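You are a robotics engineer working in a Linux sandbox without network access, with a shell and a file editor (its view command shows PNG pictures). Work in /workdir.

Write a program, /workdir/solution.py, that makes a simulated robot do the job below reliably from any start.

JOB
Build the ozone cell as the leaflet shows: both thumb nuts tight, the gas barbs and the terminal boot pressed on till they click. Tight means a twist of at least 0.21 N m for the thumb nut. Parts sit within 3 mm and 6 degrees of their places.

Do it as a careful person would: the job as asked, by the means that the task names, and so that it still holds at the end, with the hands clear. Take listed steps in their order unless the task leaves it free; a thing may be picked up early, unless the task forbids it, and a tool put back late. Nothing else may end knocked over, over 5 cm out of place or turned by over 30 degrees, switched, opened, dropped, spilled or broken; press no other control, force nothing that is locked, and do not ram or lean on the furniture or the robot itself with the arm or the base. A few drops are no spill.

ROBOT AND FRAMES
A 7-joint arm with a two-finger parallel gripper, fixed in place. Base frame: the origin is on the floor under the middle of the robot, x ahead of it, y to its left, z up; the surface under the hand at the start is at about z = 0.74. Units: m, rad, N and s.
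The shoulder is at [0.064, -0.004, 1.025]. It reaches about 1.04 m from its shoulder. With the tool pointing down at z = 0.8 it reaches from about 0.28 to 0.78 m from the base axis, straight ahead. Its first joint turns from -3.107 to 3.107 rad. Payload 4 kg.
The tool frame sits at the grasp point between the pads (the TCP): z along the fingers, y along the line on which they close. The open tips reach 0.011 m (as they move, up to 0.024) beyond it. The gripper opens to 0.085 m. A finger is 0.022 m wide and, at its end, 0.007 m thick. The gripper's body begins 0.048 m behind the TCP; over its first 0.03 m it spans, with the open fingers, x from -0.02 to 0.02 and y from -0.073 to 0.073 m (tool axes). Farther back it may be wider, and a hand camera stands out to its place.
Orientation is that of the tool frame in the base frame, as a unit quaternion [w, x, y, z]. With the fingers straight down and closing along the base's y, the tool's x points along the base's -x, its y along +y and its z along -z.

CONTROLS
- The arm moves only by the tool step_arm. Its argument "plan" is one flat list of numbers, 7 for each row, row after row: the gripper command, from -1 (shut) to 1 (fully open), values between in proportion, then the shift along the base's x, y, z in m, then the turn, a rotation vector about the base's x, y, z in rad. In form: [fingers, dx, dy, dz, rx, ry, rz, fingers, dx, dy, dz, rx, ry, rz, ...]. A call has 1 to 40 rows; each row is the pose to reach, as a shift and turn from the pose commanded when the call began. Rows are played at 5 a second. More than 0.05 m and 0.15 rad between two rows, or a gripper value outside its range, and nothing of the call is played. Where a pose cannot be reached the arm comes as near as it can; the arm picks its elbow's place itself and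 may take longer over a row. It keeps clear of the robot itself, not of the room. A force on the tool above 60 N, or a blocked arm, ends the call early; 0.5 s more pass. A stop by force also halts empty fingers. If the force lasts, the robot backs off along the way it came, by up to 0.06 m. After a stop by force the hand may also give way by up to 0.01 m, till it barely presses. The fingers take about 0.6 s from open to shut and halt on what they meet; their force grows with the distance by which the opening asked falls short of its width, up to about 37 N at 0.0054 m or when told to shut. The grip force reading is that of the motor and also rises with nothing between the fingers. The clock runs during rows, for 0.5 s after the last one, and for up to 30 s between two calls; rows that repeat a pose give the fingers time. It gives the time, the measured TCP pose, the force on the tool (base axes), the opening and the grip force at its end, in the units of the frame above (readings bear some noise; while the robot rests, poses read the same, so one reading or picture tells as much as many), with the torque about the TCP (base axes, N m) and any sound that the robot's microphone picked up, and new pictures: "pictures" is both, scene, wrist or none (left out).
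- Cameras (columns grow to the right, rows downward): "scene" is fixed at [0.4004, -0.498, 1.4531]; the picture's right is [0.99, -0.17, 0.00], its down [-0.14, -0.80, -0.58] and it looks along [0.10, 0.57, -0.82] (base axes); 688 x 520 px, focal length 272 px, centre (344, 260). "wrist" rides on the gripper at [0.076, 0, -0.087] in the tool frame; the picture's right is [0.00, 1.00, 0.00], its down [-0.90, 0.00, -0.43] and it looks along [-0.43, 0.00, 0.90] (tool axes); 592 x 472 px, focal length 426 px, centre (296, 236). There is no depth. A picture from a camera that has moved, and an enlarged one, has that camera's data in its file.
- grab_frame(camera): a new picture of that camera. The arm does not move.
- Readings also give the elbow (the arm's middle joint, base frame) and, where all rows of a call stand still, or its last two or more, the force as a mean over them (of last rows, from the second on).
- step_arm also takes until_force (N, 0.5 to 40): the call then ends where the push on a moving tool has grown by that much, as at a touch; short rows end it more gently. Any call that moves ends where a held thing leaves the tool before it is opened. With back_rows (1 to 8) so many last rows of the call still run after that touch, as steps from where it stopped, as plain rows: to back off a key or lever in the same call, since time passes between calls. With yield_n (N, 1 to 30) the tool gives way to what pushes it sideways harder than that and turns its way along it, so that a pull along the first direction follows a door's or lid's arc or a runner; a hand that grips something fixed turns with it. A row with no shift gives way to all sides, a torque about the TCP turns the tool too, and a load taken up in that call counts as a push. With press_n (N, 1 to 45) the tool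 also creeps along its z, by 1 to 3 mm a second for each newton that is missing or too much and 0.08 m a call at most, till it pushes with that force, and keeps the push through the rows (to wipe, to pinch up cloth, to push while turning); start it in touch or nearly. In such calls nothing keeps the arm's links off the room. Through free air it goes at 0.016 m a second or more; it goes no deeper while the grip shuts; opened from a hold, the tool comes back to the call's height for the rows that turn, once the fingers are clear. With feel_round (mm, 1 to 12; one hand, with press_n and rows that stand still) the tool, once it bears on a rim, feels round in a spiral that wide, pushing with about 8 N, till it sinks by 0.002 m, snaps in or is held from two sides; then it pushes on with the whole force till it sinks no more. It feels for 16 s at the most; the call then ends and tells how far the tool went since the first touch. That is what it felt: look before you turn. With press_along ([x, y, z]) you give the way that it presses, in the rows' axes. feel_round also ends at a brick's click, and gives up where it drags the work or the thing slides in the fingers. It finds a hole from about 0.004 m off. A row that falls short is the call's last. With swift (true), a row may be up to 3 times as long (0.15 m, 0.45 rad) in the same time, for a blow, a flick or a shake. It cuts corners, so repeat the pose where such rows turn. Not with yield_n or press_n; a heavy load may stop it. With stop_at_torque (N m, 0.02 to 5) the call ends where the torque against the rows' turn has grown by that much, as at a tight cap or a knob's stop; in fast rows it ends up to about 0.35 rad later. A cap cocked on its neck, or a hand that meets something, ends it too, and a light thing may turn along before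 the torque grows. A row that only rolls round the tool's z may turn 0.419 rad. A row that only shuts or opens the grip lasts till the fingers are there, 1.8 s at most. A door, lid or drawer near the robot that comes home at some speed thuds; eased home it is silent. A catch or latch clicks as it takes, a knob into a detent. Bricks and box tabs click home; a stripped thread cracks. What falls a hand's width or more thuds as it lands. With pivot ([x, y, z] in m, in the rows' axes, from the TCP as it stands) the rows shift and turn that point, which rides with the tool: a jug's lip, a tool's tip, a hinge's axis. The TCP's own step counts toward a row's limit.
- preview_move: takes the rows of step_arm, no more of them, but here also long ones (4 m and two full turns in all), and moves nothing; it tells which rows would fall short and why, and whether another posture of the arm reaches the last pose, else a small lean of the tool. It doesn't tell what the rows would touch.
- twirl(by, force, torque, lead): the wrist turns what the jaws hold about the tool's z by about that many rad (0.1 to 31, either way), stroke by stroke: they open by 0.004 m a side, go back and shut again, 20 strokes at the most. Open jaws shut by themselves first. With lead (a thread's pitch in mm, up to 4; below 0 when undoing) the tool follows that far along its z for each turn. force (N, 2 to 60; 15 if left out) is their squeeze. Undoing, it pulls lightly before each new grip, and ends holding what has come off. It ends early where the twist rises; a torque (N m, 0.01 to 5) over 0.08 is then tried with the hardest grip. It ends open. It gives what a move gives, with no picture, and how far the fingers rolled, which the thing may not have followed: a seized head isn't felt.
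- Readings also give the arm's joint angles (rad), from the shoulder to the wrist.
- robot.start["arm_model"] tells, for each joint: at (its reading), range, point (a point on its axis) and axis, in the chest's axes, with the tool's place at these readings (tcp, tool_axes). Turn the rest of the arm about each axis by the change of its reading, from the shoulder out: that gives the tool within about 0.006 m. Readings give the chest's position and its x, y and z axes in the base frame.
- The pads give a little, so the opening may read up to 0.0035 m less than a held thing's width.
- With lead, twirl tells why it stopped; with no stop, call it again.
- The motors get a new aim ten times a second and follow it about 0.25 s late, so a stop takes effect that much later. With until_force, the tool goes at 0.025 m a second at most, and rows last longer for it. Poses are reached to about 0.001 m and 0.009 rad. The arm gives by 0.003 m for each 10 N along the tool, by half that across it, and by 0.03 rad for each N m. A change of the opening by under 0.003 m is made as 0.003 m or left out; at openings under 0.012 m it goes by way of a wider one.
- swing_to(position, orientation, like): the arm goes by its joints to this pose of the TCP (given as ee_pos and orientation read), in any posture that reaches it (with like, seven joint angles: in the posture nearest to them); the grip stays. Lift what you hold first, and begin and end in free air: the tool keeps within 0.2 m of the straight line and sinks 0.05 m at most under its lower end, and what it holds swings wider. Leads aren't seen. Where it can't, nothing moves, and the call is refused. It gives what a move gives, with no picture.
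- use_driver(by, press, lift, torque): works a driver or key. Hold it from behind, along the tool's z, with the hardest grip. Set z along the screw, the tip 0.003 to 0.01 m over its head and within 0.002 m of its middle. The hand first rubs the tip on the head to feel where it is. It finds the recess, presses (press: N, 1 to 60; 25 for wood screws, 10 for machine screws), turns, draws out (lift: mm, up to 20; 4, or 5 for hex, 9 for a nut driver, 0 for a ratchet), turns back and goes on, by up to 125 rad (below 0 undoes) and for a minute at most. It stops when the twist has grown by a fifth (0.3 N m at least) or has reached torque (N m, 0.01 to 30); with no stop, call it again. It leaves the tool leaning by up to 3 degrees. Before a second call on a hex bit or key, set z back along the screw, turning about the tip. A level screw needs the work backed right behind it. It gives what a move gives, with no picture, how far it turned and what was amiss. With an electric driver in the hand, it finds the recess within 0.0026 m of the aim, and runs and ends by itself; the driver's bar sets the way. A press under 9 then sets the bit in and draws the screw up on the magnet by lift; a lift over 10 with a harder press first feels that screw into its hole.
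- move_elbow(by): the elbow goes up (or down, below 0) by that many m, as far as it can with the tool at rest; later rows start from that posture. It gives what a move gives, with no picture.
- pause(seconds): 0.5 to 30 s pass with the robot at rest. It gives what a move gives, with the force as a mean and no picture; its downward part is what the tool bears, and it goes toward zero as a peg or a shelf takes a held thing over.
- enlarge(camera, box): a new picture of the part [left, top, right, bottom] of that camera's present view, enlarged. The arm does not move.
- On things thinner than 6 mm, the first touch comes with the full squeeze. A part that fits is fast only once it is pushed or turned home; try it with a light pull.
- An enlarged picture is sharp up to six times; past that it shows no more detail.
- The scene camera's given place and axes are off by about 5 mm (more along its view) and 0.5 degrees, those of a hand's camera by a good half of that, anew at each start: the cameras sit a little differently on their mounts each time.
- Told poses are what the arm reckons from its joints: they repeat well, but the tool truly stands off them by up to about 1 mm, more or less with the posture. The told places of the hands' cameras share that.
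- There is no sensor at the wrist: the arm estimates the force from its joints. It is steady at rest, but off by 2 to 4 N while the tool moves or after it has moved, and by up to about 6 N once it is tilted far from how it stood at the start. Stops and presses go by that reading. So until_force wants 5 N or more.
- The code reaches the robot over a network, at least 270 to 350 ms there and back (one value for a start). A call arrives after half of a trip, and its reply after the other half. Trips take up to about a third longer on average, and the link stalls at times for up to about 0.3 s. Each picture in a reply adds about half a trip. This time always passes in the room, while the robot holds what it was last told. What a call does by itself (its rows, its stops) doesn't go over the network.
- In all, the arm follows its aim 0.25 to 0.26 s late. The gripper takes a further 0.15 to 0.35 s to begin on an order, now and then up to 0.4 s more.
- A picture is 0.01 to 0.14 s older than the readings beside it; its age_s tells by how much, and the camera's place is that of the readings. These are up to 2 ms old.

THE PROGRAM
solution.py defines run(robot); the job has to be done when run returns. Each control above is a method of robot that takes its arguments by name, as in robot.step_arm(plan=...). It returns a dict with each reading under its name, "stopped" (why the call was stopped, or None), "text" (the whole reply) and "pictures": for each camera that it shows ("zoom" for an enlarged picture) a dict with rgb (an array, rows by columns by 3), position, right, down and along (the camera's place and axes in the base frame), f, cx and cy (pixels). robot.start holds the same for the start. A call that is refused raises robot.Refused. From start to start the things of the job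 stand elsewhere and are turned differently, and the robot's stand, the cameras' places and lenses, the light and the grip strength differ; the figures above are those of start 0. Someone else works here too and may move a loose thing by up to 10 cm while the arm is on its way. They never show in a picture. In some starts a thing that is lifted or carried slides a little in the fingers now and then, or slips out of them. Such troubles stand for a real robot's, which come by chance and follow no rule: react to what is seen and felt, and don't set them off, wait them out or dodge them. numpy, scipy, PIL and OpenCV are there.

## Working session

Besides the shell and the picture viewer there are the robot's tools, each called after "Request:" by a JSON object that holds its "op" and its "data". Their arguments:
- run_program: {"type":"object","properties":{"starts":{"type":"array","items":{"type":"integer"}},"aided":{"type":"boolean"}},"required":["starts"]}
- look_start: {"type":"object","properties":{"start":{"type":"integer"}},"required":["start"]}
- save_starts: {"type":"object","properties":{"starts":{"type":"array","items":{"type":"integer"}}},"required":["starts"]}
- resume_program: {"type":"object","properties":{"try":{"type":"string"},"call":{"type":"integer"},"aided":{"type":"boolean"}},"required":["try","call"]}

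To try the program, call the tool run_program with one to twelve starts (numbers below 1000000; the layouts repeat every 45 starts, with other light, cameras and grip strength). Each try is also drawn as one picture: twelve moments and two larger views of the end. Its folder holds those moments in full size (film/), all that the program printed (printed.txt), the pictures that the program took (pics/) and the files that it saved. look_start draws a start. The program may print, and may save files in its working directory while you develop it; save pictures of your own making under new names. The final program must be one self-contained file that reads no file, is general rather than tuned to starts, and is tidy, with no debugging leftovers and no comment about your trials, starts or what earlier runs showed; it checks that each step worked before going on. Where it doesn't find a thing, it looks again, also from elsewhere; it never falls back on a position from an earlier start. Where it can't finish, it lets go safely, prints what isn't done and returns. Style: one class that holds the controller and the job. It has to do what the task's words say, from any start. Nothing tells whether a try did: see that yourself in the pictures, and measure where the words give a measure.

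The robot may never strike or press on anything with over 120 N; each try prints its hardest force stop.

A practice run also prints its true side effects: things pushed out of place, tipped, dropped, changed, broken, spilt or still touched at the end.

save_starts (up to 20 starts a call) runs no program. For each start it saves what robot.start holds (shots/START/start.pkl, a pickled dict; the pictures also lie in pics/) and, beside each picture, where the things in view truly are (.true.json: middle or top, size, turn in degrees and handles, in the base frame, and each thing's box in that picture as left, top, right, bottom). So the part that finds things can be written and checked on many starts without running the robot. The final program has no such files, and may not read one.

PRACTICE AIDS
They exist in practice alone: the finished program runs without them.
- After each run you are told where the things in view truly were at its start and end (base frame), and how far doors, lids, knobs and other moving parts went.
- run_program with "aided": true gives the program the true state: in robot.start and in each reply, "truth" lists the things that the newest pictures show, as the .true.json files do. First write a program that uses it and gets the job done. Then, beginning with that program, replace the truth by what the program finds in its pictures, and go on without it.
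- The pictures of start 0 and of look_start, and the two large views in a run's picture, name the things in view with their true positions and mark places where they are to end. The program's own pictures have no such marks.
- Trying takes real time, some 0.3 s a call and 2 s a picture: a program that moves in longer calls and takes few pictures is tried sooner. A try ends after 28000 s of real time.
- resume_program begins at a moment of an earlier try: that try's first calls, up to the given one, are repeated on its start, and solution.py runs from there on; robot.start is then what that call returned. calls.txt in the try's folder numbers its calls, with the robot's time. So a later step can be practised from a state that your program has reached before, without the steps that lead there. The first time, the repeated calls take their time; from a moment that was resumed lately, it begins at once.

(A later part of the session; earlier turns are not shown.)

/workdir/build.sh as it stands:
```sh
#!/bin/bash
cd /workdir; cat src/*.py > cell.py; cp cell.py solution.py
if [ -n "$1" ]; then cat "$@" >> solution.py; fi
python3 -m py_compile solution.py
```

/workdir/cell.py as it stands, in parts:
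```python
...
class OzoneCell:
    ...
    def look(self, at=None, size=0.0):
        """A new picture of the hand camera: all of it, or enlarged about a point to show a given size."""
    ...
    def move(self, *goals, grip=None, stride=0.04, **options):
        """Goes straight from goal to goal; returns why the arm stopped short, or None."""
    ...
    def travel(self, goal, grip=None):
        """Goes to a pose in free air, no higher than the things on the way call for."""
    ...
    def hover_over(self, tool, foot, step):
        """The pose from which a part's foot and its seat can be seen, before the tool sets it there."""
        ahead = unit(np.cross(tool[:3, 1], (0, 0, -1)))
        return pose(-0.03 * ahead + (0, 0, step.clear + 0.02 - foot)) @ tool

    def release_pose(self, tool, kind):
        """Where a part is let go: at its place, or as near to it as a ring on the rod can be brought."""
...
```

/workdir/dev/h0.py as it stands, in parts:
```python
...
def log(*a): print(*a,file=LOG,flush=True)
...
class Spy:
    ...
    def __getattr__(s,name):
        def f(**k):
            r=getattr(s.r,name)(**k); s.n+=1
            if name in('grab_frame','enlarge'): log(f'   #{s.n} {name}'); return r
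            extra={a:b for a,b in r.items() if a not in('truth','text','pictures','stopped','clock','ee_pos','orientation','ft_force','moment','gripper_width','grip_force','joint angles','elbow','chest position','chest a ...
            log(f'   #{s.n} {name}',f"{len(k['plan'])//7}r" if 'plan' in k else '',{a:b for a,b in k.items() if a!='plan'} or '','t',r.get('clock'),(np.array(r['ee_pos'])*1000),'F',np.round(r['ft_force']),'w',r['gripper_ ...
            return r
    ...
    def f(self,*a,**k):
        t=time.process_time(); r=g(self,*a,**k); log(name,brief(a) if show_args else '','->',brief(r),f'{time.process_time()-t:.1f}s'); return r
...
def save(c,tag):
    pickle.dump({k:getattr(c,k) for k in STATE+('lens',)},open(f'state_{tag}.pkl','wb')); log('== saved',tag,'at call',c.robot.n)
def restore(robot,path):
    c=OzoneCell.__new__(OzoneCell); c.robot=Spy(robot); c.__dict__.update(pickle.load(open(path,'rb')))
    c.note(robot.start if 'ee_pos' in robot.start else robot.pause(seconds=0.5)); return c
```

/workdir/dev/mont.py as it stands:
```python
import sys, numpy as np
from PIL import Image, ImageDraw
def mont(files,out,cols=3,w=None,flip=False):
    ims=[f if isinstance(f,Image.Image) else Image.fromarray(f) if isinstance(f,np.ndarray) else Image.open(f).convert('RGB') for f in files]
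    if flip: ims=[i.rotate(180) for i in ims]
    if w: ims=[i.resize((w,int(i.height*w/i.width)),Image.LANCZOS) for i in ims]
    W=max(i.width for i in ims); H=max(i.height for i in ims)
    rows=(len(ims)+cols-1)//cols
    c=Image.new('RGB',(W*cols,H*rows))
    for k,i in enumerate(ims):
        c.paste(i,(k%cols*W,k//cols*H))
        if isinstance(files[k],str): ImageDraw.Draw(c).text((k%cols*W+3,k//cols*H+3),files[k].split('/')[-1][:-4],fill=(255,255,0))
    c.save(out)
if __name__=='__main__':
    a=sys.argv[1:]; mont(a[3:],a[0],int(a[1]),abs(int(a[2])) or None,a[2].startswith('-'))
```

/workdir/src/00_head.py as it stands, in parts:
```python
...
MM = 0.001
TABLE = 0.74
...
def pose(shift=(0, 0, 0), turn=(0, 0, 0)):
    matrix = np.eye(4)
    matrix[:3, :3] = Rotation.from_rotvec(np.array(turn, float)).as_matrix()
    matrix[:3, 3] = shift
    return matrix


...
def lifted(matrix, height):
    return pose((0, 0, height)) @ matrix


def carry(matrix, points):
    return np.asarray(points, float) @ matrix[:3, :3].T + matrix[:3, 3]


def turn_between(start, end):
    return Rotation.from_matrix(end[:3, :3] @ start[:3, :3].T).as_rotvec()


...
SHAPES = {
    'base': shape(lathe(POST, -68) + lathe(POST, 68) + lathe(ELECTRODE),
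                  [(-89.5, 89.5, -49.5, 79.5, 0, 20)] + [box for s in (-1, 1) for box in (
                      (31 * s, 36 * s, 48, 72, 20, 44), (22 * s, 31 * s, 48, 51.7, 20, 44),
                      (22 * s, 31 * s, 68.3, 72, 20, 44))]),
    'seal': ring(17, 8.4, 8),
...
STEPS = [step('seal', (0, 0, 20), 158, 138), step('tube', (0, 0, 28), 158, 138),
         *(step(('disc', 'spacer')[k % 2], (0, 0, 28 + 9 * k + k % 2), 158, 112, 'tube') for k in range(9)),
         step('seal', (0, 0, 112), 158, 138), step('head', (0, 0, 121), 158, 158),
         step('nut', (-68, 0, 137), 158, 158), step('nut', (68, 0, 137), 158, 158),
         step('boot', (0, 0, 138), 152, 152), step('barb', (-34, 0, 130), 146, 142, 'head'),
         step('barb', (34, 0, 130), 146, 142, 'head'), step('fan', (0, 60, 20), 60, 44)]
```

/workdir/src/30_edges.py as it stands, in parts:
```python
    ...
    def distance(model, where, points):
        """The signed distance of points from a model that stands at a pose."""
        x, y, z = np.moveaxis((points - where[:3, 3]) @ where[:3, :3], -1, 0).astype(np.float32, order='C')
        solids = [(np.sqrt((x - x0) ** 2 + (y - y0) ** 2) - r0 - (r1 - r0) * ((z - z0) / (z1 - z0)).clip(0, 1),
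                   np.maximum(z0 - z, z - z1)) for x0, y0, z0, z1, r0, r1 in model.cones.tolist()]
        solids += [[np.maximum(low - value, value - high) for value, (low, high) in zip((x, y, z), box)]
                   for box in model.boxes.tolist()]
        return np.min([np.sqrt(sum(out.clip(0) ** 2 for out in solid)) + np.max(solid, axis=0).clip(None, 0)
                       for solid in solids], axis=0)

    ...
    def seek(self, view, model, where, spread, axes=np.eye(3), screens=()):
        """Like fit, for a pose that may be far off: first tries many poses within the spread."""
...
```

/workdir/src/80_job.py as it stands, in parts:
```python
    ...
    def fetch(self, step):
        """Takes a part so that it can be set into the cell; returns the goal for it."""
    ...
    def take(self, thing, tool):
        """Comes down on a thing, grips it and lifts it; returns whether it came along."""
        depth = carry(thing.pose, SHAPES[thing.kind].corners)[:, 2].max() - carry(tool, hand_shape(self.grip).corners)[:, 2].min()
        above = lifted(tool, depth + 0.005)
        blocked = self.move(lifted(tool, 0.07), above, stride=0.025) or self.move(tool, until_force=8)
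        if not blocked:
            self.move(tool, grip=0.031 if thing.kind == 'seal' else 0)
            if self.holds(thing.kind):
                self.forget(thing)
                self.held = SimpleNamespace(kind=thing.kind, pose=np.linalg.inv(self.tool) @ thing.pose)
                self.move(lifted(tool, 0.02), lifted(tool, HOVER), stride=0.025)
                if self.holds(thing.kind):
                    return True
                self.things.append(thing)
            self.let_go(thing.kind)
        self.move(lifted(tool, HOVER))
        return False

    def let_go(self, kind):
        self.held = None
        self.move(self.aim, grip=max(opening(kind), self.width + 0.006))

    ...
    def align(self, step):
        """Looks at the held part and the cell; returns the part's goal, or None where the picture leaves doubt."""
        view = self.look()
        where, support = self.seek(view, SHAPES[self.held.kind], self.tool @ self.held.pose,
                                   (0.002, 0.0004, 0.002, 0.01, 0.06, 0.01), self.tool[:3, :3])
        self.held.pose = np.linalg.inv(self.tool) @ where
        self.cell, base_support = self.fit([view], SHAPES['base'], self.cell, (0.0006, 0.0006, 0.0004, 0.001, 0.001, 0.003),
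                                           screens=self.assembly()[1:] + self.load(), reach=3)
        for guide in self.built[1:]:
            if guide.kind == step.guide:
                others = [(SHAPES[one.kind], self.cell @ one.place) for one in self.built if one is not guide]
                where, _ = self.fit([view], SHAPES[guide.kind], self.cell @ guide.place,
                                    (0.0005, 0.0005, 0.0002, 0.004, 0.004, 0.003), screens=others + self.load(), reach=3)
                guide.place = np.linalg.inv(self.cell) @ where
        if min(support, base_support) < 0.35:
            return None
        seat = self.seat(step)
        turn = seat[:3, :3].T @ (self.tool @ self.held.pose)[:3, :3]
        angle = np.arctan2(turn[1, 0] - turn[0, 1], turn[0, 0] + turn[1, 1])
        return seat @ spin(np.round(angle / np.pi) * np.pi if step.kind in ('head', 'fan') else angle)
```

```bash
cd /workdir/runs/011_start2 && sed -n '/saved survey/,$p' log.txt | cut -c1-420 | head -90
```

```text
== saved survey at call 22
plan (seal/u[332.  -1.]s1.80 seal) -> plan(0.78 direct=True lean=10) 0.1s
   #23 step_arm 1r  t 60.9 [ 450.5 -122.6  980.3] F [1. 0. 1.] w 0.042 0.1  
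   #24 swing_to  {'position': [0.33359992146209416, 2.74744098077422e-05, 0.8661333375720545], 'orientation': [0.021973137194329417, 0.9624385196495178, 0.25788462410469504, -0.08200486441098613], 'like': [0.08201025272207264, 0.32243896842911646, 0.0, 2.1831342813438095, 0.10170352854517928, 0.7925718744765022, 0.36448163059874883]} t 67.7 [333.7   0.3 866.1] F [ 3. -0. -0.] w 0.042 0.1  
   #25 grab_frame
observe  -> (seal/u[331.  -2.]s1.79) 0.1s
confirm (seal/u[332.  -1.]s1.80) -> seal/u[331.  -2.]s1.79 0.1s
plan (seal/u[331.  -2.]s1.79 seal) -> plan(0.56 direct=True lean=10) 0.1s
   #26 step_arm 5r  t 70.3 [332.6  -0.7 775.9] F [ 2. -2.  0.] w 0.042 0.0  
   #27 step_arm 1r {'until_force': 8} t 71.6 [332.5  -1.  765.7] F [ 1. -1.  2.] w 0.042 0.1  
   #28 step_arm 1r  t 73.1 [332.7  -1.2 766.2] F [ 0. -1.  1.] w 0.032 2.6  
   #29 step_arm 5r  t 75.1 [332.5  -1.  866.7] F [ 1.  1. -3.] w 0.032 2.4  
take (seal/u[331.  -2.]s1.79 T[332.8  -0.9 766. ]) -> True 0.0s
   #30 step_arm 2r  t 76.5 [332.9  -0.8 914.8] F [ 1. -1. -0.] w 0.032 3.1  
   #31 swing_to  {'position': [0.42621986687416924, -0.11609670754626007, 0.9443655350301079], 'orientation': [-0.01079998350546369, 0.9846682435676704, -0.15200473545468798, -0.08489034612363829], 'like': [-0.30369534500741957, 0.4091474699196732, 0.0, 1.7018092332746448, 0.004385351294479367, 1.201949595772935, -0.00456200031959586]} t 78.7 [ 426.5 -115.8  944.3] F [-1.  0. -0.] w 0.032 3.0  
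== saved hover0 at call 31
   #32 grab_frame
      fit ['seal'] d [-0.98  0.64 -0.3  -0.1  -0.59  0.  ] 0.56
      fit ['seal'] d [-1.78  0.62 -1.39  0.76  2.49 -0.  ] 0.76
      fit ['base'] d [-0.18 -0.33  0.19 -0.01 -0.01  0.02] 0.72
align (seal) -> T[ 452.7 -124.7  760.1] 0.3s
release height 0.06800000000000006
   #33 step_arm 3r  t 80.9 [ 457.3 -127.   927. ] F [ 0. -0.  1.] w 0.032 3.2  
   #34 step_arm 2r {'until_force': 7} t 83.2 [ 457.1 -126.3  901.4] F [-1.  0. -2.] w 0.0328 5.6 stopped in row 1: the force on the tool changed by as much as was asked; the commanded pose now lies on the row's line, as far along as the tool got {'stopped in row 1': "the force on the tool changed by as much as was asked; the commanded pose now lies on the row's line, as far along as the tool got"}
foot at 132.0850192200226
   #35 step_arm 3r {'press_n': 8, 'feel_round': 2.5, 'press_along': [0, 0, -1]} t 98.2 [ 455.7 -125.9  894.2] F [ 2. -0. -0.] w 0.0328 29.7 stopped in row 3: it sank and bears again, or is held from two sides; the commanded pose is now the measured one {'the tool went since the first touch': [-0.0024, 0.0008, -0.0039], 'stopped in row 3': 'it sank and bears again, or is held from two sides; the commanded pose is now 
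clock: 98.2
ee_pos: [0.4557, -0.1259, 0.8942]
orientation: [-0.011, 0.986, -0.155, -0.061]
ft_force: [2.5, -0.3, -0.1]
mean force: [0.91, -0.06, 7.9]
moment: [0.01, 0.3, -0.02]
gripper_width: 0.0328
grip_force: 29.7
joint angles: [-0.304, 0.506, 0.014, 1.719, -0.012, 1.04, 0.01]
elbow: [0.253, -0.0659, 1.393]
joints allow a turn about the tool's z of: [4.189, -4.189]
the tool went since the first touch: [-0.0024, 0.0008, -0.0039]
chest position: [-0.0, 0.0001, 1.0248]
chest axes: [[1.0, 0.0, 0.0], [0.0, 1.0, 0.0], [0.0, 0.0, 1.0]]
stopped in row 3: it sank and bears again, or is held from two sides; the commanded pose is now the measured one
foot at 124.85123649510143
   #36 step_arm 1r  t 99.7 [ 455.7 -125.9  894.2] F [ 2. -0. -0.] w 0.042 0.2  
   #37 step_arm 2r  t 100.9 [ 455.5 -126.   974.9] F [ 2. -1. -0.] w 0.042 0.0  
   #38 grab_frame
== saved done0 at call 38
plan (tube/u[ 306. -133.]s1.87 tube) -> plan(0.48 direct=True lean=0) 0.1s
   #39 step_arm 1r  t 102.8 [ 455.6 -125.7  974. ] F [ 2. -0. -0.] w 0.032 0.0  
   #40 swing_to  {'position': [0.30627828756158754, -0.1329051061838742, 0.9253989160056381], 'orientation': [-5.361085618269984e-13, 0.9659258262890682, -0.258819045102521, -2.2348448229277754e-12], 'like': [-0.4948654757347689, 0.10619787608496511, 0.0, 2.189628014046903, -1.4654943925052066e-14, 0.8457667634625212, -0.028733299863521022]} t 105.4 [ 306.3 -132.9  925.3] F [ 2. -0.  1.] w 0.032 0.1  
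   #41 grab_frame
observe  -> (tube/u[ 306. -134.]s1.89) 0.2s
confirm (tube/u[ 306. -133.]s1.87) -> tube/u[ 306. -134.]s1.89 0.2s
plan (tube/u[ 306. -134.]s1.89 tube) -> plan(0.44 direct=True lean=0) 0.0s
   #42 step_arm 4r  t 107.8 [ 306.2 -133.9  851.8] F [ 1. -0. -0.] w 0.032 0.1  
   #43 step_arm 1r {'until_force': 8} t 109.7 [ 306.3 -134.   825.7] F [ 1. -0.  2.] w 0.032 0.2  
   #44 step_arm 1r  t 111.1 [ 306.4 -134.   825.9] F [ 1. -0.  2.] w 0.0236 31.3  
   #45 step_arm 5r  t 113.0 [ 306.1 -133.9  925.8] F [ 2. -0. -3.] w 0.0236 31.5  
take (tube/u[ 306. -134.]s1.89 T[ 306.4 -134.   825.4]) -> True 0.0s
   #46 step_arm 2r  t 114.5 [ 306.4 -133.9 1004. ] F [ 2.  0. -3.] w 0.0236 31.4  
   #47 swing_to  {'position': [0.4241112801726125, -0.11552736812753797, 1.0039313802611571], 'orientation': [0.0014570332041656104, 0.9881196767560273, -0.15367947565450826, 1.4978697554927962e-05], 'like': [-0.3049076100814047, 0.2209363996727175, 0.0, 1.7486416315834765, 0.0031221246505914735, 1.171549499226546, -0.004887526898558647]} t 116.2 [ 424.5 -114.8 1003.5] F [-0. -2. -0.] w 0.0236 31.5  
== saved hover1 at call 47
   #48 grab_frame
      fit ['tube'] d [ 0.18  0.17  0.27 -0.39  0.4   0.  ] 0.88
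      fit ['tube'] d [ 0.33 -0.21  0.41 -0.33 -0.1   0.  ] 0.88
      fit ['base'] d [-0.    0.7  -0.05 -0.   -0.01  0.08] 0.68
align (tube) -> T[ 452.7 -124.   768.1] 0.3s
release height 0.0
   #49 step_arm 3r  t 118.5 [ 451.7 -124.9  983.6] F [2. 0. 0.] w 0.0236 31.0  
   #50 step_arm 4r {'until_force': 7} t 120.4 [ 451.7 -124.6  966.9] F [-1. -1. -1.] w 0.0236 31.9 stopped in row 1: the force on the tool changed by as much as was asked; the commanded pose now lies on the row's line, as far along as the tool got {'stopped in row 1': "the force on the tool changed by as much as was asked; the commanded pose now lies on the row's line, as far along as the tool got"}
foot at 141.24850794492673
   #51 step_arm 3r {'press_n': 8, 'feel_round': 2.5, 'press_along': [0, 0, -1]} t 138.1 [ 454.  -124.4  956.8] F [-1.  3.  9.] w 0.0232 31.8  {'the tool went since the first touch': [0.0022, 0.0002, -0.0063]}
clock: 138.1
ee_pos: [0.454, -0.1244, 0.9568]
orientation: [-0.004, 0.987, -0.159, 0.002]
ft_force: [-1.2, 2.6, 9.1]
mean force: [0.37, -1.08, 7.3]
moment: [0.06, 0.31, 0.01]
gripper_width: 0.0232
grip_force: 31.8
joint angles: [-0.3, 0.337, 0.021, 1.751, -0.017, 1.051, 0.01]
elbow: [0.1919, -0.0461, 1.4219]
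joints allow a turn about the tool's z of: [4.189, -4.189]
the tool went since the first touch: [0.0022, 0.0002, -0.0063]
chest position: [-0.0002, 0.0002, 1.0248]
chest axes: [[1.0, 0.0, 0.0002], [0.0, 1.0, -0.0001], [-0.0002, 0.0001, 1.0]]
foot at 131.14780840954398
   #52 step_arm 1r  t 140.0 [ 453.7 -124.4  956.8] F [1. 0. 0.] w 0.0324 0.0  
   #53 step_arm 2r  t 141.2 [ 453.4 -124.8 1033.5] F [2. 0. 1.] w 0.0324 0.1  
   #54 grab_frame
== saved done1 at call 54
```

View /workdir/runs/011_start2/film.png

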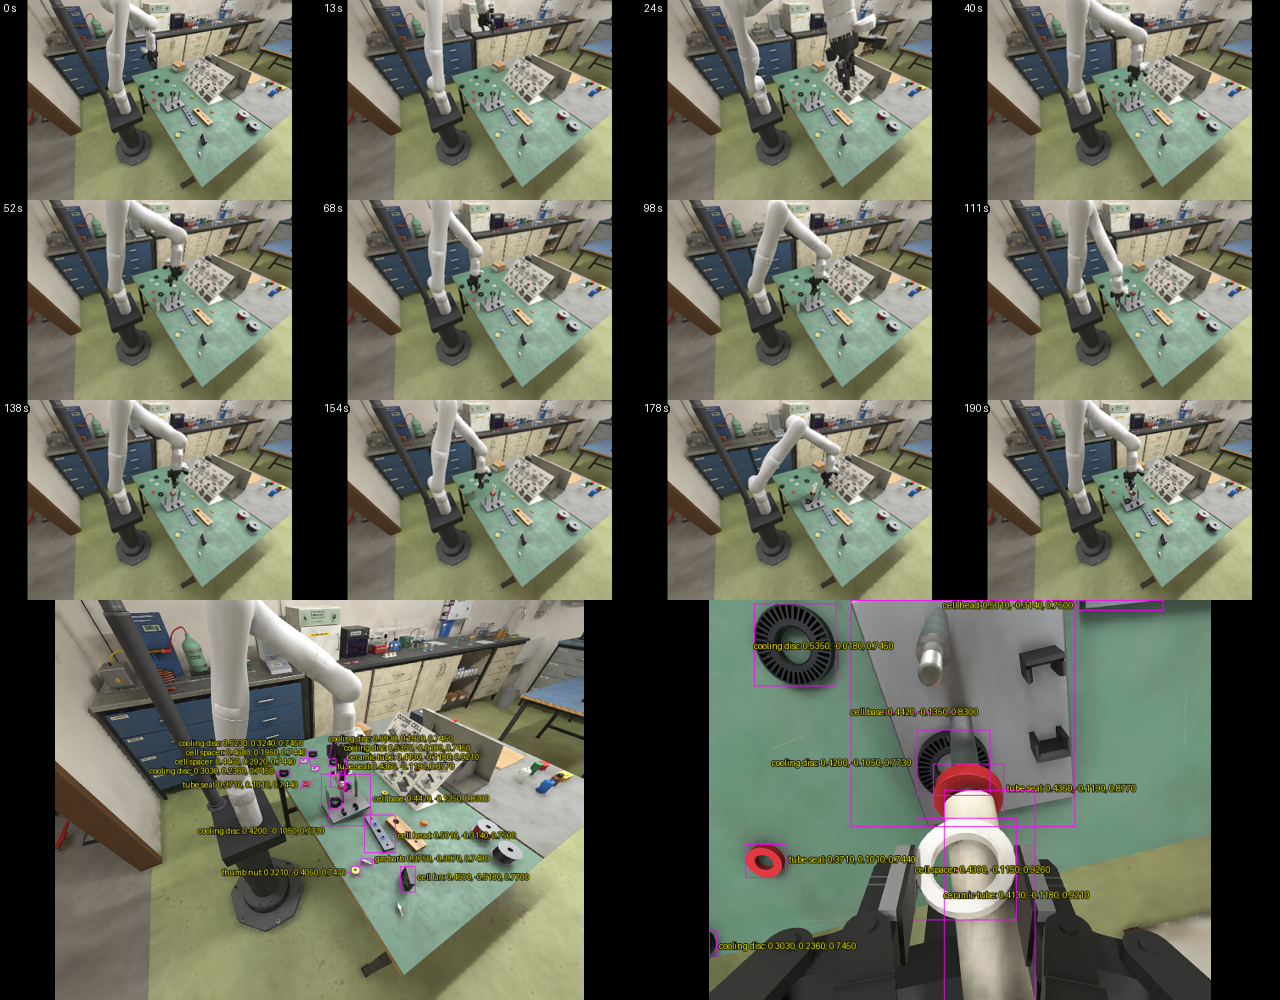

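```bash
cd /workdir/runs/011_start2 && ls pics | grep png | tr '\n' ' '; python3 /workdir/dev/mont.py /tmp/a.png 3 0 pics/032_wrist.png pics/038_wrist.png pics/054_wrist.png
```

```text
000_scene.png 000_wrist.png 003_wrist.png 005_wrist.png 007_wrist.png 010_wrist.png 012_wrist.png 015_wrist.png 017_wrist.png 021_wrist.png 024_wrist.png 027_wrist.png 030_wrist.png 035_wrist.png 044_wrist.png 051_wrist.png 055_wrist.png 063_wrist.png 071_wrist.png 075_wrist.png 082_wrist.png 089_wrist.png 093_wrist.png 102_wrist.png Traceback (most recent call last):
  File "/workdir/dev/mont.py", line 15, in <module>
    a=sys.argv[1:]; mont(a[3:],a[0],int(a[1]),abs(int(a[2])) or None,a[2].startswith('-'))
                    ~~~~^^^^^^^^^^^^^^^^^^^^^^^^^^^^^^^^^^^^^^^^^^^^^^^^^^^^^^^^^^^^^^^^^^
  File "/workdir/dev/mont.py", line 4, in mont
    ims=[f if isinstance(f,Image.Image) else Image.fromarray(f) if isinstance(f,np.ndarray) else Image.open(f).convert('RGB') for f in files]
                                                                                                 ~~~~~~~~~~^^^
    fp = builtins.open(filename, "rb")
FileNotFoundError: [Errno 2] No such file or directory: 'pics/032_wrist.png'
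```

View /tmp/a.png

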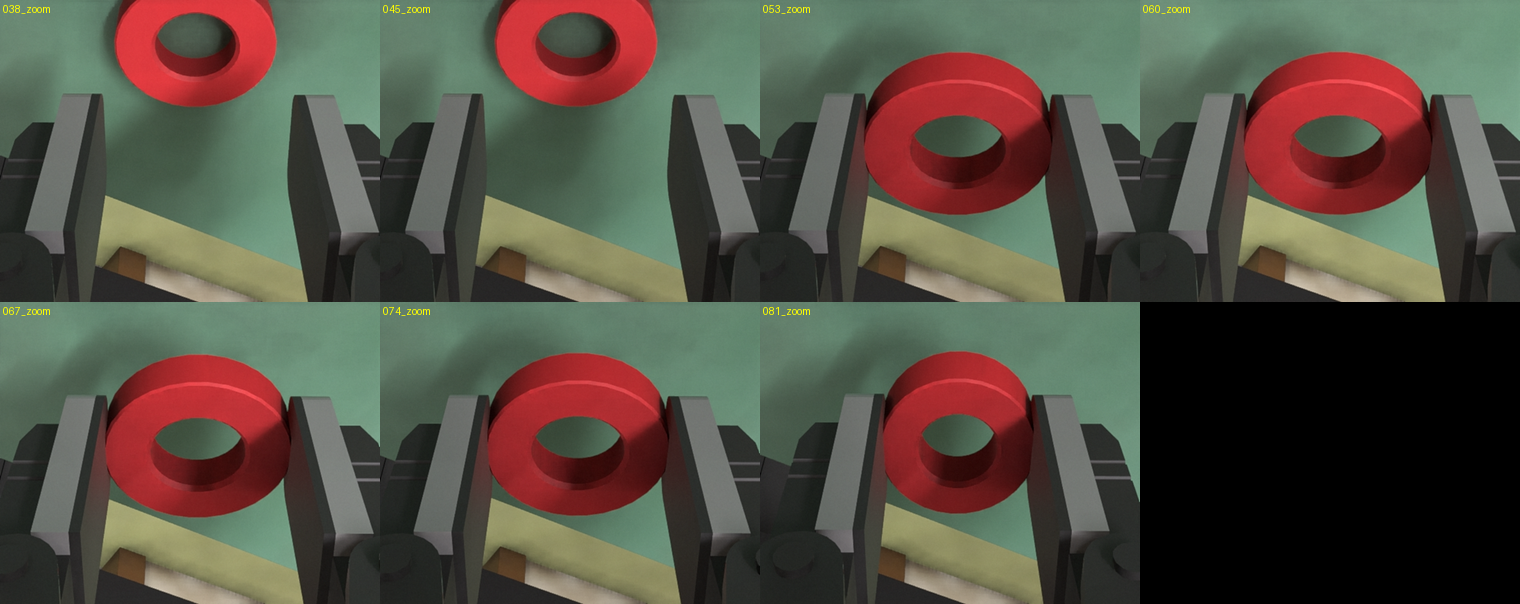

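```bash
cd /workdir && df -h . | tail -1; cat > dev/see.py <<'E'
"see.py run call... : montage of the pictures of these calls -> /tmp/a.png"
import sys,glob,re
sys.path.insert(0,'/workdir/dev')
from mont import mont
def folder(run): return sorted(glob.glob(f'/workdir/runs/{run}*'))[0]
def picmap(run):
    d=folder(run); calls=[int(m) for m in re.findall(r'#(\d+) (?:grab_frame|enlarge)',open(d+'/log.txt').read())]
    files=sorted((f for f in glob.glob(d+'/pics/*.png') if not f.split('/')[-1].startswith('000')),key=lambda f:int(f.split('/')[-1].split('_')[0]))
    return dict(zip(calls,files[-len(calls):]))
if __name__=='__main__':
    m=picmap(sys.argv[1]); cs=[int(a) for a in sys.argv[2:]] or list(m)
    n=len(cs); cols=min(n,3) if n<=6 else 4 if n<=12 else 6
    mont([m[c] for c in cs],'/tmp/a.png',cols,min(592,1500//cols)); print(cs)
E
python3 dev/see.py 011 32 38 54
```

```text
/dev/vda        252G  1.7G   80G   3% /
[32, 38, 54]
```

View /tmp/a.png

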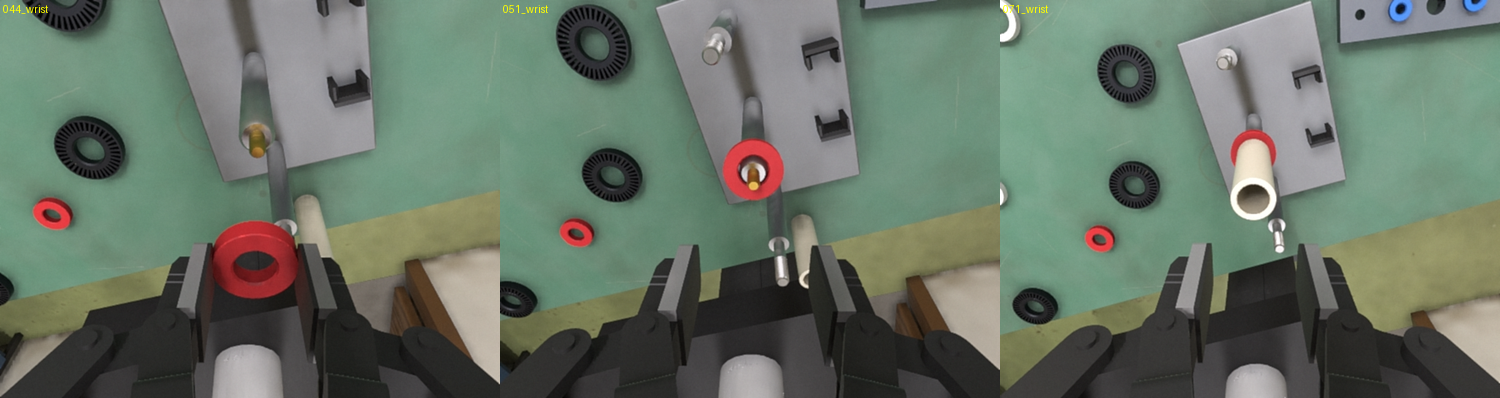

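```bash
cd /workdir && python3 - <<'E'
p='/workdir/src/30_edges.py'; s=open(p).read()
s=s.replace("np.moveaxis((points - where[:3, 3]) @ where[:3, :3], -1, 0)","np.moveaxis(carry(np.linalg.inv(where), points), -1, 0)")
open(p,'w').write(s)
p='/workdir/src/80_job.py'; s=open(p).read()
s=s.replace("""        where, support = self.seek(view, SHAPES[self.held.kind], self.tool @ self.held.pose,
                                   (0.002, 0.0004, 0.002, 0.01, 0.06, 0.01), self.tool[:3, :3])
        self.held.pose = np.linalg.inv(self.tool) @ where
""","""        squashed = self.tool @ np.diag([1, min(1.0, self.width / 0.034) if self.held.kind == 'seal' else 1, 1, 1])
        where, support = self.seek(view, SHAPES[self.held.kind], squashed @ self.held.pose,
                                   (0.002, 0.0004, 0.002, 0.01, 0.06, 0.01), self.tool[:3, :3])
        where = np.linalg.inv(squashed) @ where
        self.held.pose = pose(where[:3, 3], turn_between(np.eye(4), where))
""").replace("grip=0.031 if","grip=0.03 if")
open(p,'w').write(s)
p='/workdir/dev/h0.py'; s=open(p).read()
s=s.replace("{a:b for a,b in k.items() if a!='plan'} or ''","{a:b for a,b in k.items() if a not in('plan','position','orientation','like')} or ''").replace("r['stopped'] or '',extra","(r['stopped'] or '')[:110],extra").replace("if a not in('truth'","if not a.startswith('stopped') and a not in('truth'")
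s=s.replace("'F',np.round(r['ft_force'])","'F',np.round(r.get('mean force',r['ft_force']))")
s+='''
def foot(c): return round(((c.tool@c.held.pose)[2,3]-TABLE)*1000,1)
'''
open(p,'w').write(s)
E
cat > dev/t2.py <<'E'
def run(robot):
    c=restore(robot,'/workdir/runs/011_start2/state_survey.pkl'); c.aim=c.tool; c.move(lifted(c.aim,0.1),grip=0.042)
    step=STEPS[0]; c.things=[t for t in c.things if t.kind!='seal' or t.stand[1,3]<0.05]
    goal=c.fetch(step)
    c.travel(c.hover_over(goal@np.linalg.inv(c.held.pose),goal[2,3],step))
    goal=c.align(step); tool=goal@np.linalg.inv(c.held.pose); z=goal[2,3]
    rel=c.release_pose(tool,step.kind); log('release height',rel[2,3]-tool[2,3])
    c.move(lifted(tool,step.clear+0.008-z),lifted(tool,step.bite+0.003-z),stride=0.02); c.look(carry(c.tool,(0,0,0.019)),0.055)
    c.move(c.aim,grip=0.033); c.look(carry(c.tool,(0,0,0.019)),0.055); save(c,'a')
    c.move(lifted(tool,step.bite-0.012-z),until_force=7); log(foot(c)); c.look(carry(c.tool,(0,0,0.019)),0.055)
    c.move(rel,until_force=7); log(foot(c)); c.look(carry(c.tool,(0,0,0.019)),0.055)
    c.let_go(step.kind); c.built.append(SimpleNamespace(kind=step.kind,place=np.linalg.inv(c.cell)@goal,meant=np.linalg.inv(c.cell)@goal))
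    c.move(lifted(c.aim,0.08)); c.look(); save(c,f'done0')
E
./build.sh dev/h0.py dev/t2.py
```

```text
(no output)
```

Request:
{"op": "resume_program", "data": {"try": "011_start2", "call": 27}}

```text
start 2: the program ran to its end; ended at 97 s after 21 calls; force stops 0; side effects: none; picture: runs/012_start2/film.png
truly, at the start (base frame, m): cell base middle [0.453, -0.141, 0.819], turned 178.0 degrees; tube seal middle [0.371, 0.101, 0.744], turned -75.0 degrees; tube seal middle [0.331, -0.004, 0.744], turned 104.0 degrees; ceramic tube middle [0.307, -0.135, 0.782], turned 131.0 degrees; cooling disc middle [0.535, -0.018, 0.745], turned 23.0 degrees; cell spacer middle [0.468, 0.195, 0.744], turned 151.0 degrees; cooling disc middle [0.523, 0.324, 0.745], turned -162.0 degrees; cell spacer middle [0.446, 0.292, 0.744], turned -148.0 degrees; cooling disc middle [0.593, 0.192, 0.745], turned 142.0 degrees; cell spacer middle [0.619, 0.078, 0.744], turned 162.0 degrees; cooling disc middle [0.303, 0.236, 0.745], turned 140.0 degrees; cell spacer middle [0.625, -0.076, 0.744], turned 108.0 degrees; cooling disc middle [0.423, 0.029, 0.745], turned 66.0 degrees; cell head middle [0.501, -0.314, 0.75], turned -101.0 degrees; cell fan middle [0.45, -0.518, 0.77], turned -120.0 degrees; thumb nut middle [0.321, -0.405, 0.747], turned 82.0 degrees
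truly, at the end (base frame, m): cell base middle [0.453, -0.141, 0.819], turned 178.0 degrees; tube seal middle [0.371, 0.101, 0.744], turned -75.0 degrees; tube seal middle [0.454, -0.126, 0.876], turned 56.0 degrees; ceramic tube middle [0.307, -0.135, 0.782], turned 131.0 degrees; cooling disc middle [0.535, -0.018, 0.745], turned 23.0 degrees; cell spacer middle [0.468, 0.195, 0.744], turned 151.0 degrees; cooling disc middle [0.523, 0.324, 0.745], turned -162.0 degrees; cell spacer middle [0.446, 0.292, 0.744], turned -148.0 degrees; cooling disc middle [0.593, 0.192, 0.745], turned 142.0 degrees; cooling disc middle [0.303, 0.236, 0.745], turned 140.0 degrees; cell spacer middle [0.625, -0.076, 0.744], turned 108.0 degrees; cooling disc middle [0.423, 0.029, 0.745], turned 66.0 degrees; cell head middle [0.501, -0.314, 0.75], turned -101.0 degrees; cell fan middle [0.45, -0.518, 0.77], turned -120.0 degrees; thumb nut middle [0.321, -0.405, 0.747], turned 82.0 degrees; gas barb middle [0.375, -0.397, 0.748], turned -56.0 degrees
```

```bash
cd /workdir && cut -c1-220 runs/012*/log.txt; python3 dev/see.py 012
```

```text
   #1 step_arm 3r  t 73.1 [332.2  -1.2 866.1] F [ 1.  0. -2.] w 0.042 0.0  
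plan (seal/u[332.  -1.]s1.80 seal) -> plan(0.55 direct=True lean=10) 0.1s
   #2 step_arm 1r  t 74.2 [334.3  -0.3 866.5] F [ 0. -1.  0.] w 0.042 0.0  
   #3 grab_frame
observe  -> (seal/u[331.  -2.]s1.79) 0.1s
confirm (seal/u[332.  -1.]s1.80) -> seal/u[331.  -2.]s1.79 0.2s
plan (seal/u[331.  -2.]s1.79 seal) -> plan(0.56 direct=True lean=10) 0.1s
   #4 step_arm 5r  t 77.1 [333.   -1.1 776.7] F [ 2.  0. -0.] w 0.042 0.1  
   #5 step_arm 1r {'until_force': 8} t 78.3 [333.   -1.  765.8] F [ 1. -1.  1.] w 0.042 0.0  
   #6 step_arm 1r  t 79.8 [332.9  -0.9 765.9] F [ 1. -1.  2.] w 0.0316 4.8  
   #7 step_arm 5r  t 81.7 [332.6  -1.  866.5] F [ 2.  1. -0.] w 0.0316 4.7  
take (seal/u[331.  -2.]s1.79 T[332.8  -0.9 766. ]) -> True 0.0s
   #8 step_arm 2r  t 83.0 [332.6  -0.8 914.6] F [-0. -0. -3.] w 0.0316 4.6  
   #9 swing_to   t 85.1 [ 426.6 -116.1  943.4] F [-1.  1. -1.] w 0.0316 5.1  
   #10 grab_frame
      fit ['seal'] d [ 0.01  0.    0.42  0.51  1.52 -0.01] 0.27
      fit ['seal'] d [-0.54  0.37 -0.22  0.28  1.11  0.01] 0.58
      fit ['base'] d [-0.09  0.04  0.21 -0.01 -0.01  0.03] 0.73
align (seal) -> T[ 452.8 -124.3  760.2] 0.3s
release height 0.07199999999999995
   #11 step_arm 4r  t 87.6 [ 455.8 -126.7  906.5] F [1. 1. 0.] w 0.0324 6.7  
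   #12 enlarge
   #13 step_arm 1r  t 89.2 [ 455.7 -126.6  906.9] F [1. 1. 0.] w 0.0328 8.6  
   #14 enlarge
== saved a at call 14
   #15 step_arm 1r {'until_force': 7} t 91.4 [ 456.5 -126.7  898.4] F [ 3. -0. -3.] w 0.0328 8.6 stopped in row 1: the force on the tool changed by as much as was asked; the commanded pose now lies on the ro 
132.5
   #16 enlarge
   #17 step_arm 2r {'until_force': 7} t 93.3 [ 456.4 -126.7  898.2] F [ 2. -0. -1.] w 0.0328 8.4 stopped in row 1: the force on the tool changed by as much as was asked; the commanded pose now lies on the ro 
132.3
   #18 enlarge
   #19 step_arm 1r  t 95.3 [ 455.5 -126.   898.3] F [ 1. -1.  0.] w 0.0424 0.1  
   #20 step_arm 2r  t 96.5 [ 455.3 -126.2  978.9] F [ 1. -0. -2.] w 0.0424 0.2  
   #21 grab_frame
== saved done0 at call 21
[3, 10, 12, 14, 16, 18, 21]
```

View /tmp/a.png

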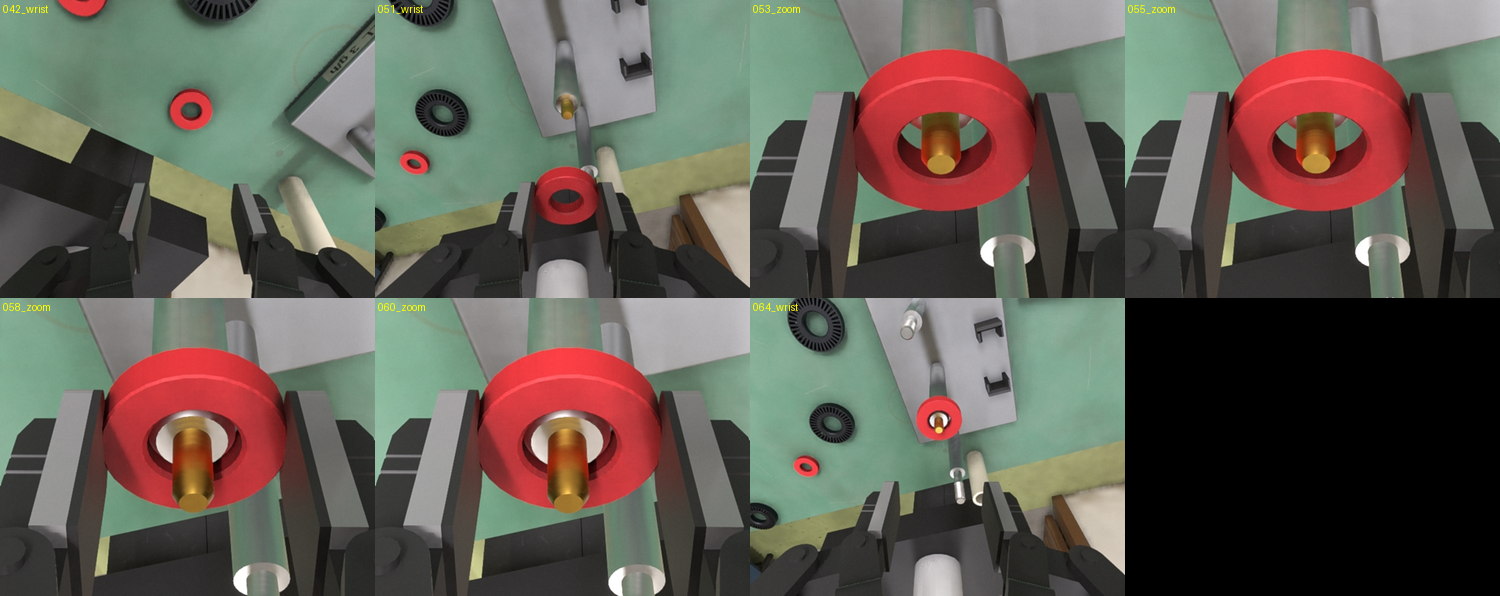

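```bash
cd /workdir && tail -8 runs/012*/calls.txt; cat > dev/t2.py <<'E'
def run(robot):
    c=restore(robot,'/workdir/runs/012_start2/state_a.pkl'); T=c.aim
    c.move(T,T,T,grip=0.031)
    for dz in (3,5,7,9,11,13,15,18,21,25,30,40):
        U=lifted(T,-dz*MM); c.move(U,U,U,U); log(foot(c),c.reply['moment'])
        if c.reply['mean force'][2]>35: break
    c.look(carry(c.tool,(0,0,0.019)),0.055)
    c.let_go('seal'); c.move(lifted(c.aim,0.08)); c.look()
E
./build.sh dev/h0.py dev/t2.py
```

```text
41 89.6 s enlarge
42 91.4 s step_arm
43 91.7 s enlarge
44 93.3 s step_arm
45 93.6 s enlarge
46 95.3 s step_arm
47 96.5 s step_arm
48 96.9 s grab_frame
```

Request:
{"op": "resume_program", "data": {"try": "012_start2", "call": 41}}

```text
start 2: the program ran to its end; ended at 115 s after 17 calls; force stops 0; side effects: none; picture: runs/013_start2/film.png
truly, at the start (base frame, m): cell base middle [0.453, -0.141, 0.819], turned 178.0 degrees; tube seal middle [0.371, 0.101, 0.744], turned -75.0 degrees; tube seal middle [0.331, -0.004, 0.744], turned 104.0 degrees; ceramic tube middle [0.307, -0.135, 0.782], turned 131.0 degrees; cooling disc middle [0.535, -0.018, 0.745], turned 23.0 degrees; cell spacer middle [0.468, 0.195, 0.744], turned 151.0 degrees; cooling disc middle [0.523, 0.324, 0.745], turned -162.0 degrees; cell spacer middle [0.446, 0.292, 0.744], turned -148.0 degrees; cooling disc middle [0.593, 0.192, 0.745], turned 142.0 degrees; cell spacer middle [0.619, 0.078, 0.744], turned 162.0 degrees; cooling disc middle [0.303, 0.236, 0.745], turned 140.0 degrees; cell spacer middle [0.625, -0.076, 0.744], turned 108.0 degrees; cooling disc middle [0.423, 0.029, 0.745], turned 66.0 degrees; cell head middle [0.501, -0.314, 0.75],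 turned -101.0 degrees; cell fan middle [0.45, -0.518, 0.77], turned -120.0 degrees; thumb nut middle [0.321, -0.405, 0.747], turned 82.0 degrees
truly, at the end (base frame, m): cell base middle [0.453, -0.141, 0.819], turned 178.0 degrees; tube seal middle [0.371, 0.101, 0.744], turned -75.0 degrees; tube seal middle [0.454, -0.126, 0.869], turned 57.0 degrees; ceramic tube middle [0.307, -0.135, 0.782], turned 131.0 degrees; cooling disc middle [0.535, -0.018, 0.745], turned 23.0 degrees; cell spacer middle [0.468, 0.195, 0.744], turned 151.0 degrees; cooling disc middle [0.523, 0.324, 0.745], turned -162.0 degrees; cell spacer middle [0.446, 0.292, 0.744], turned -148.0 degrees; cooling disc middle [0.593, 0.192, 0.745], turned 142.0 degrees; cooling disc middle [0.303, 0.236, 0.745], turned 140.0 degrees; cell spacer middle [0.625, -0.076, 0.744], turned 108.0 degrees; cooling disc middle [0.423, 0.029, 0.745], turned 66.0 degrees; cell head middle [0.501, -0.314, 0.75], turned -101.0 degrees; cell fan middle [0.45, -0.518, 0.77], turned -120.0 degrees; thumb nut middle [0.321, -0.405, 0.747], turned 82.0 degrees; gas barb middle [0.375, -0.397, 0.748], turned -56.0 degrees
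```

```bash
cd /workdir && cut -c1-220 runs/013*/log.txt; python3 dev/see.py 013
```

```text
   #1 step_arm 3r  t 91.2 [ 455.8 -126.6  907. ] F [1. 1. 0.] w 0.0328 6.7  
   #2 step_arm 4r  t 92.9 [ 455.8 -126.7  904. ] F [-0.  2. -1.] w 0.0328 6.4  
138.1 [-0.26, -0.03, 0.05]
   #3 step_arm 4r  t 94.5 [ 455.8 -126.7  902. ] F [ 1.  2. -1.] w 0.0328 6.6  
136.1 [-0.18, 0.16, 0.09]
   #4 step_arm 4r  t 96.2 [ 455.9 -126.8  901.8] F [0. 2. 2.] w 0.0328 6.7  
135.9 [-0.2, 0.17, 0.11]
   #5 step_arm 4r  t 97.8 [ 456.3 -126.8  900.2] F [0. 1. 4.] w 0.0328 6.3  
134.3 [-0.05, 0.09, -0.02]
   #6 step_arm 4r  t 99.5 [ 456.2 -126.7  900.1] F [0. 1. 7.] w 0.0328 6.2  
134.2 [-0.02, 0.09, -0.02]
   #7 step_arm 4r  t 101.2 [ 456.4 -126.6  898.3] F [0. 0. 8.] w 0.0328 6.6  
132.4 [-0.01, 0.17, -0.01]
   #8 step_arm 4r  t 102.8 [ 456.4 -126.5  896.2] F [1. 1. 9.] w 0.0328 6.2  
130.3 [-0.18, 0.09, 0.0]
   #9 step_arm 4r  t 104.5 [ 456.6 -126.7  893.6] F [ 1.  0. 10.] w 0.0328 6.1  
127.7 [-0.05, 0.09, -0.07]
   #10 step_arm 4r  t 106.1 [ 456.5 -126.5  890.3] F [ 1. -0. 11.] w 0.0328 6.9  
124.4 [0.11, 0.01, -0.07]
   #11 step_arm 4r  t 107.8 [ 457.1 -126.5  885.7] F [ 1.  0. 10.] w 0.0328 5.9  
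119.8 [0.0, -0.08, -0.04]
   #12 step_arm 4r  t 109.4 [ 456.6 -126.7  880.5] F [ 2. -0.  7.] w 0.0328 6.1  
114.6 [0.19, 0.16, -0.01]
   #13 step_arm 4r  t 111.1 [ 456.7 -126.6  869.9] F [ 2. -1.  6.] w 0.0324 5.4  
104.0 [0.28, 0.19, 0.04]
   #14 enlarge
   #15 step_arm 1r  t 113.4 [ 456.6 -126.6  869.8] F [ 1. -1. -0.] w 0.042 0.0  
   #16 step_arm 2r  t 114.8 [ 455.6 -126.2  947.4] F [ 1. -1. -1.] w 0.042 0.0  
   #17 grab_frame
[14, 17]
```

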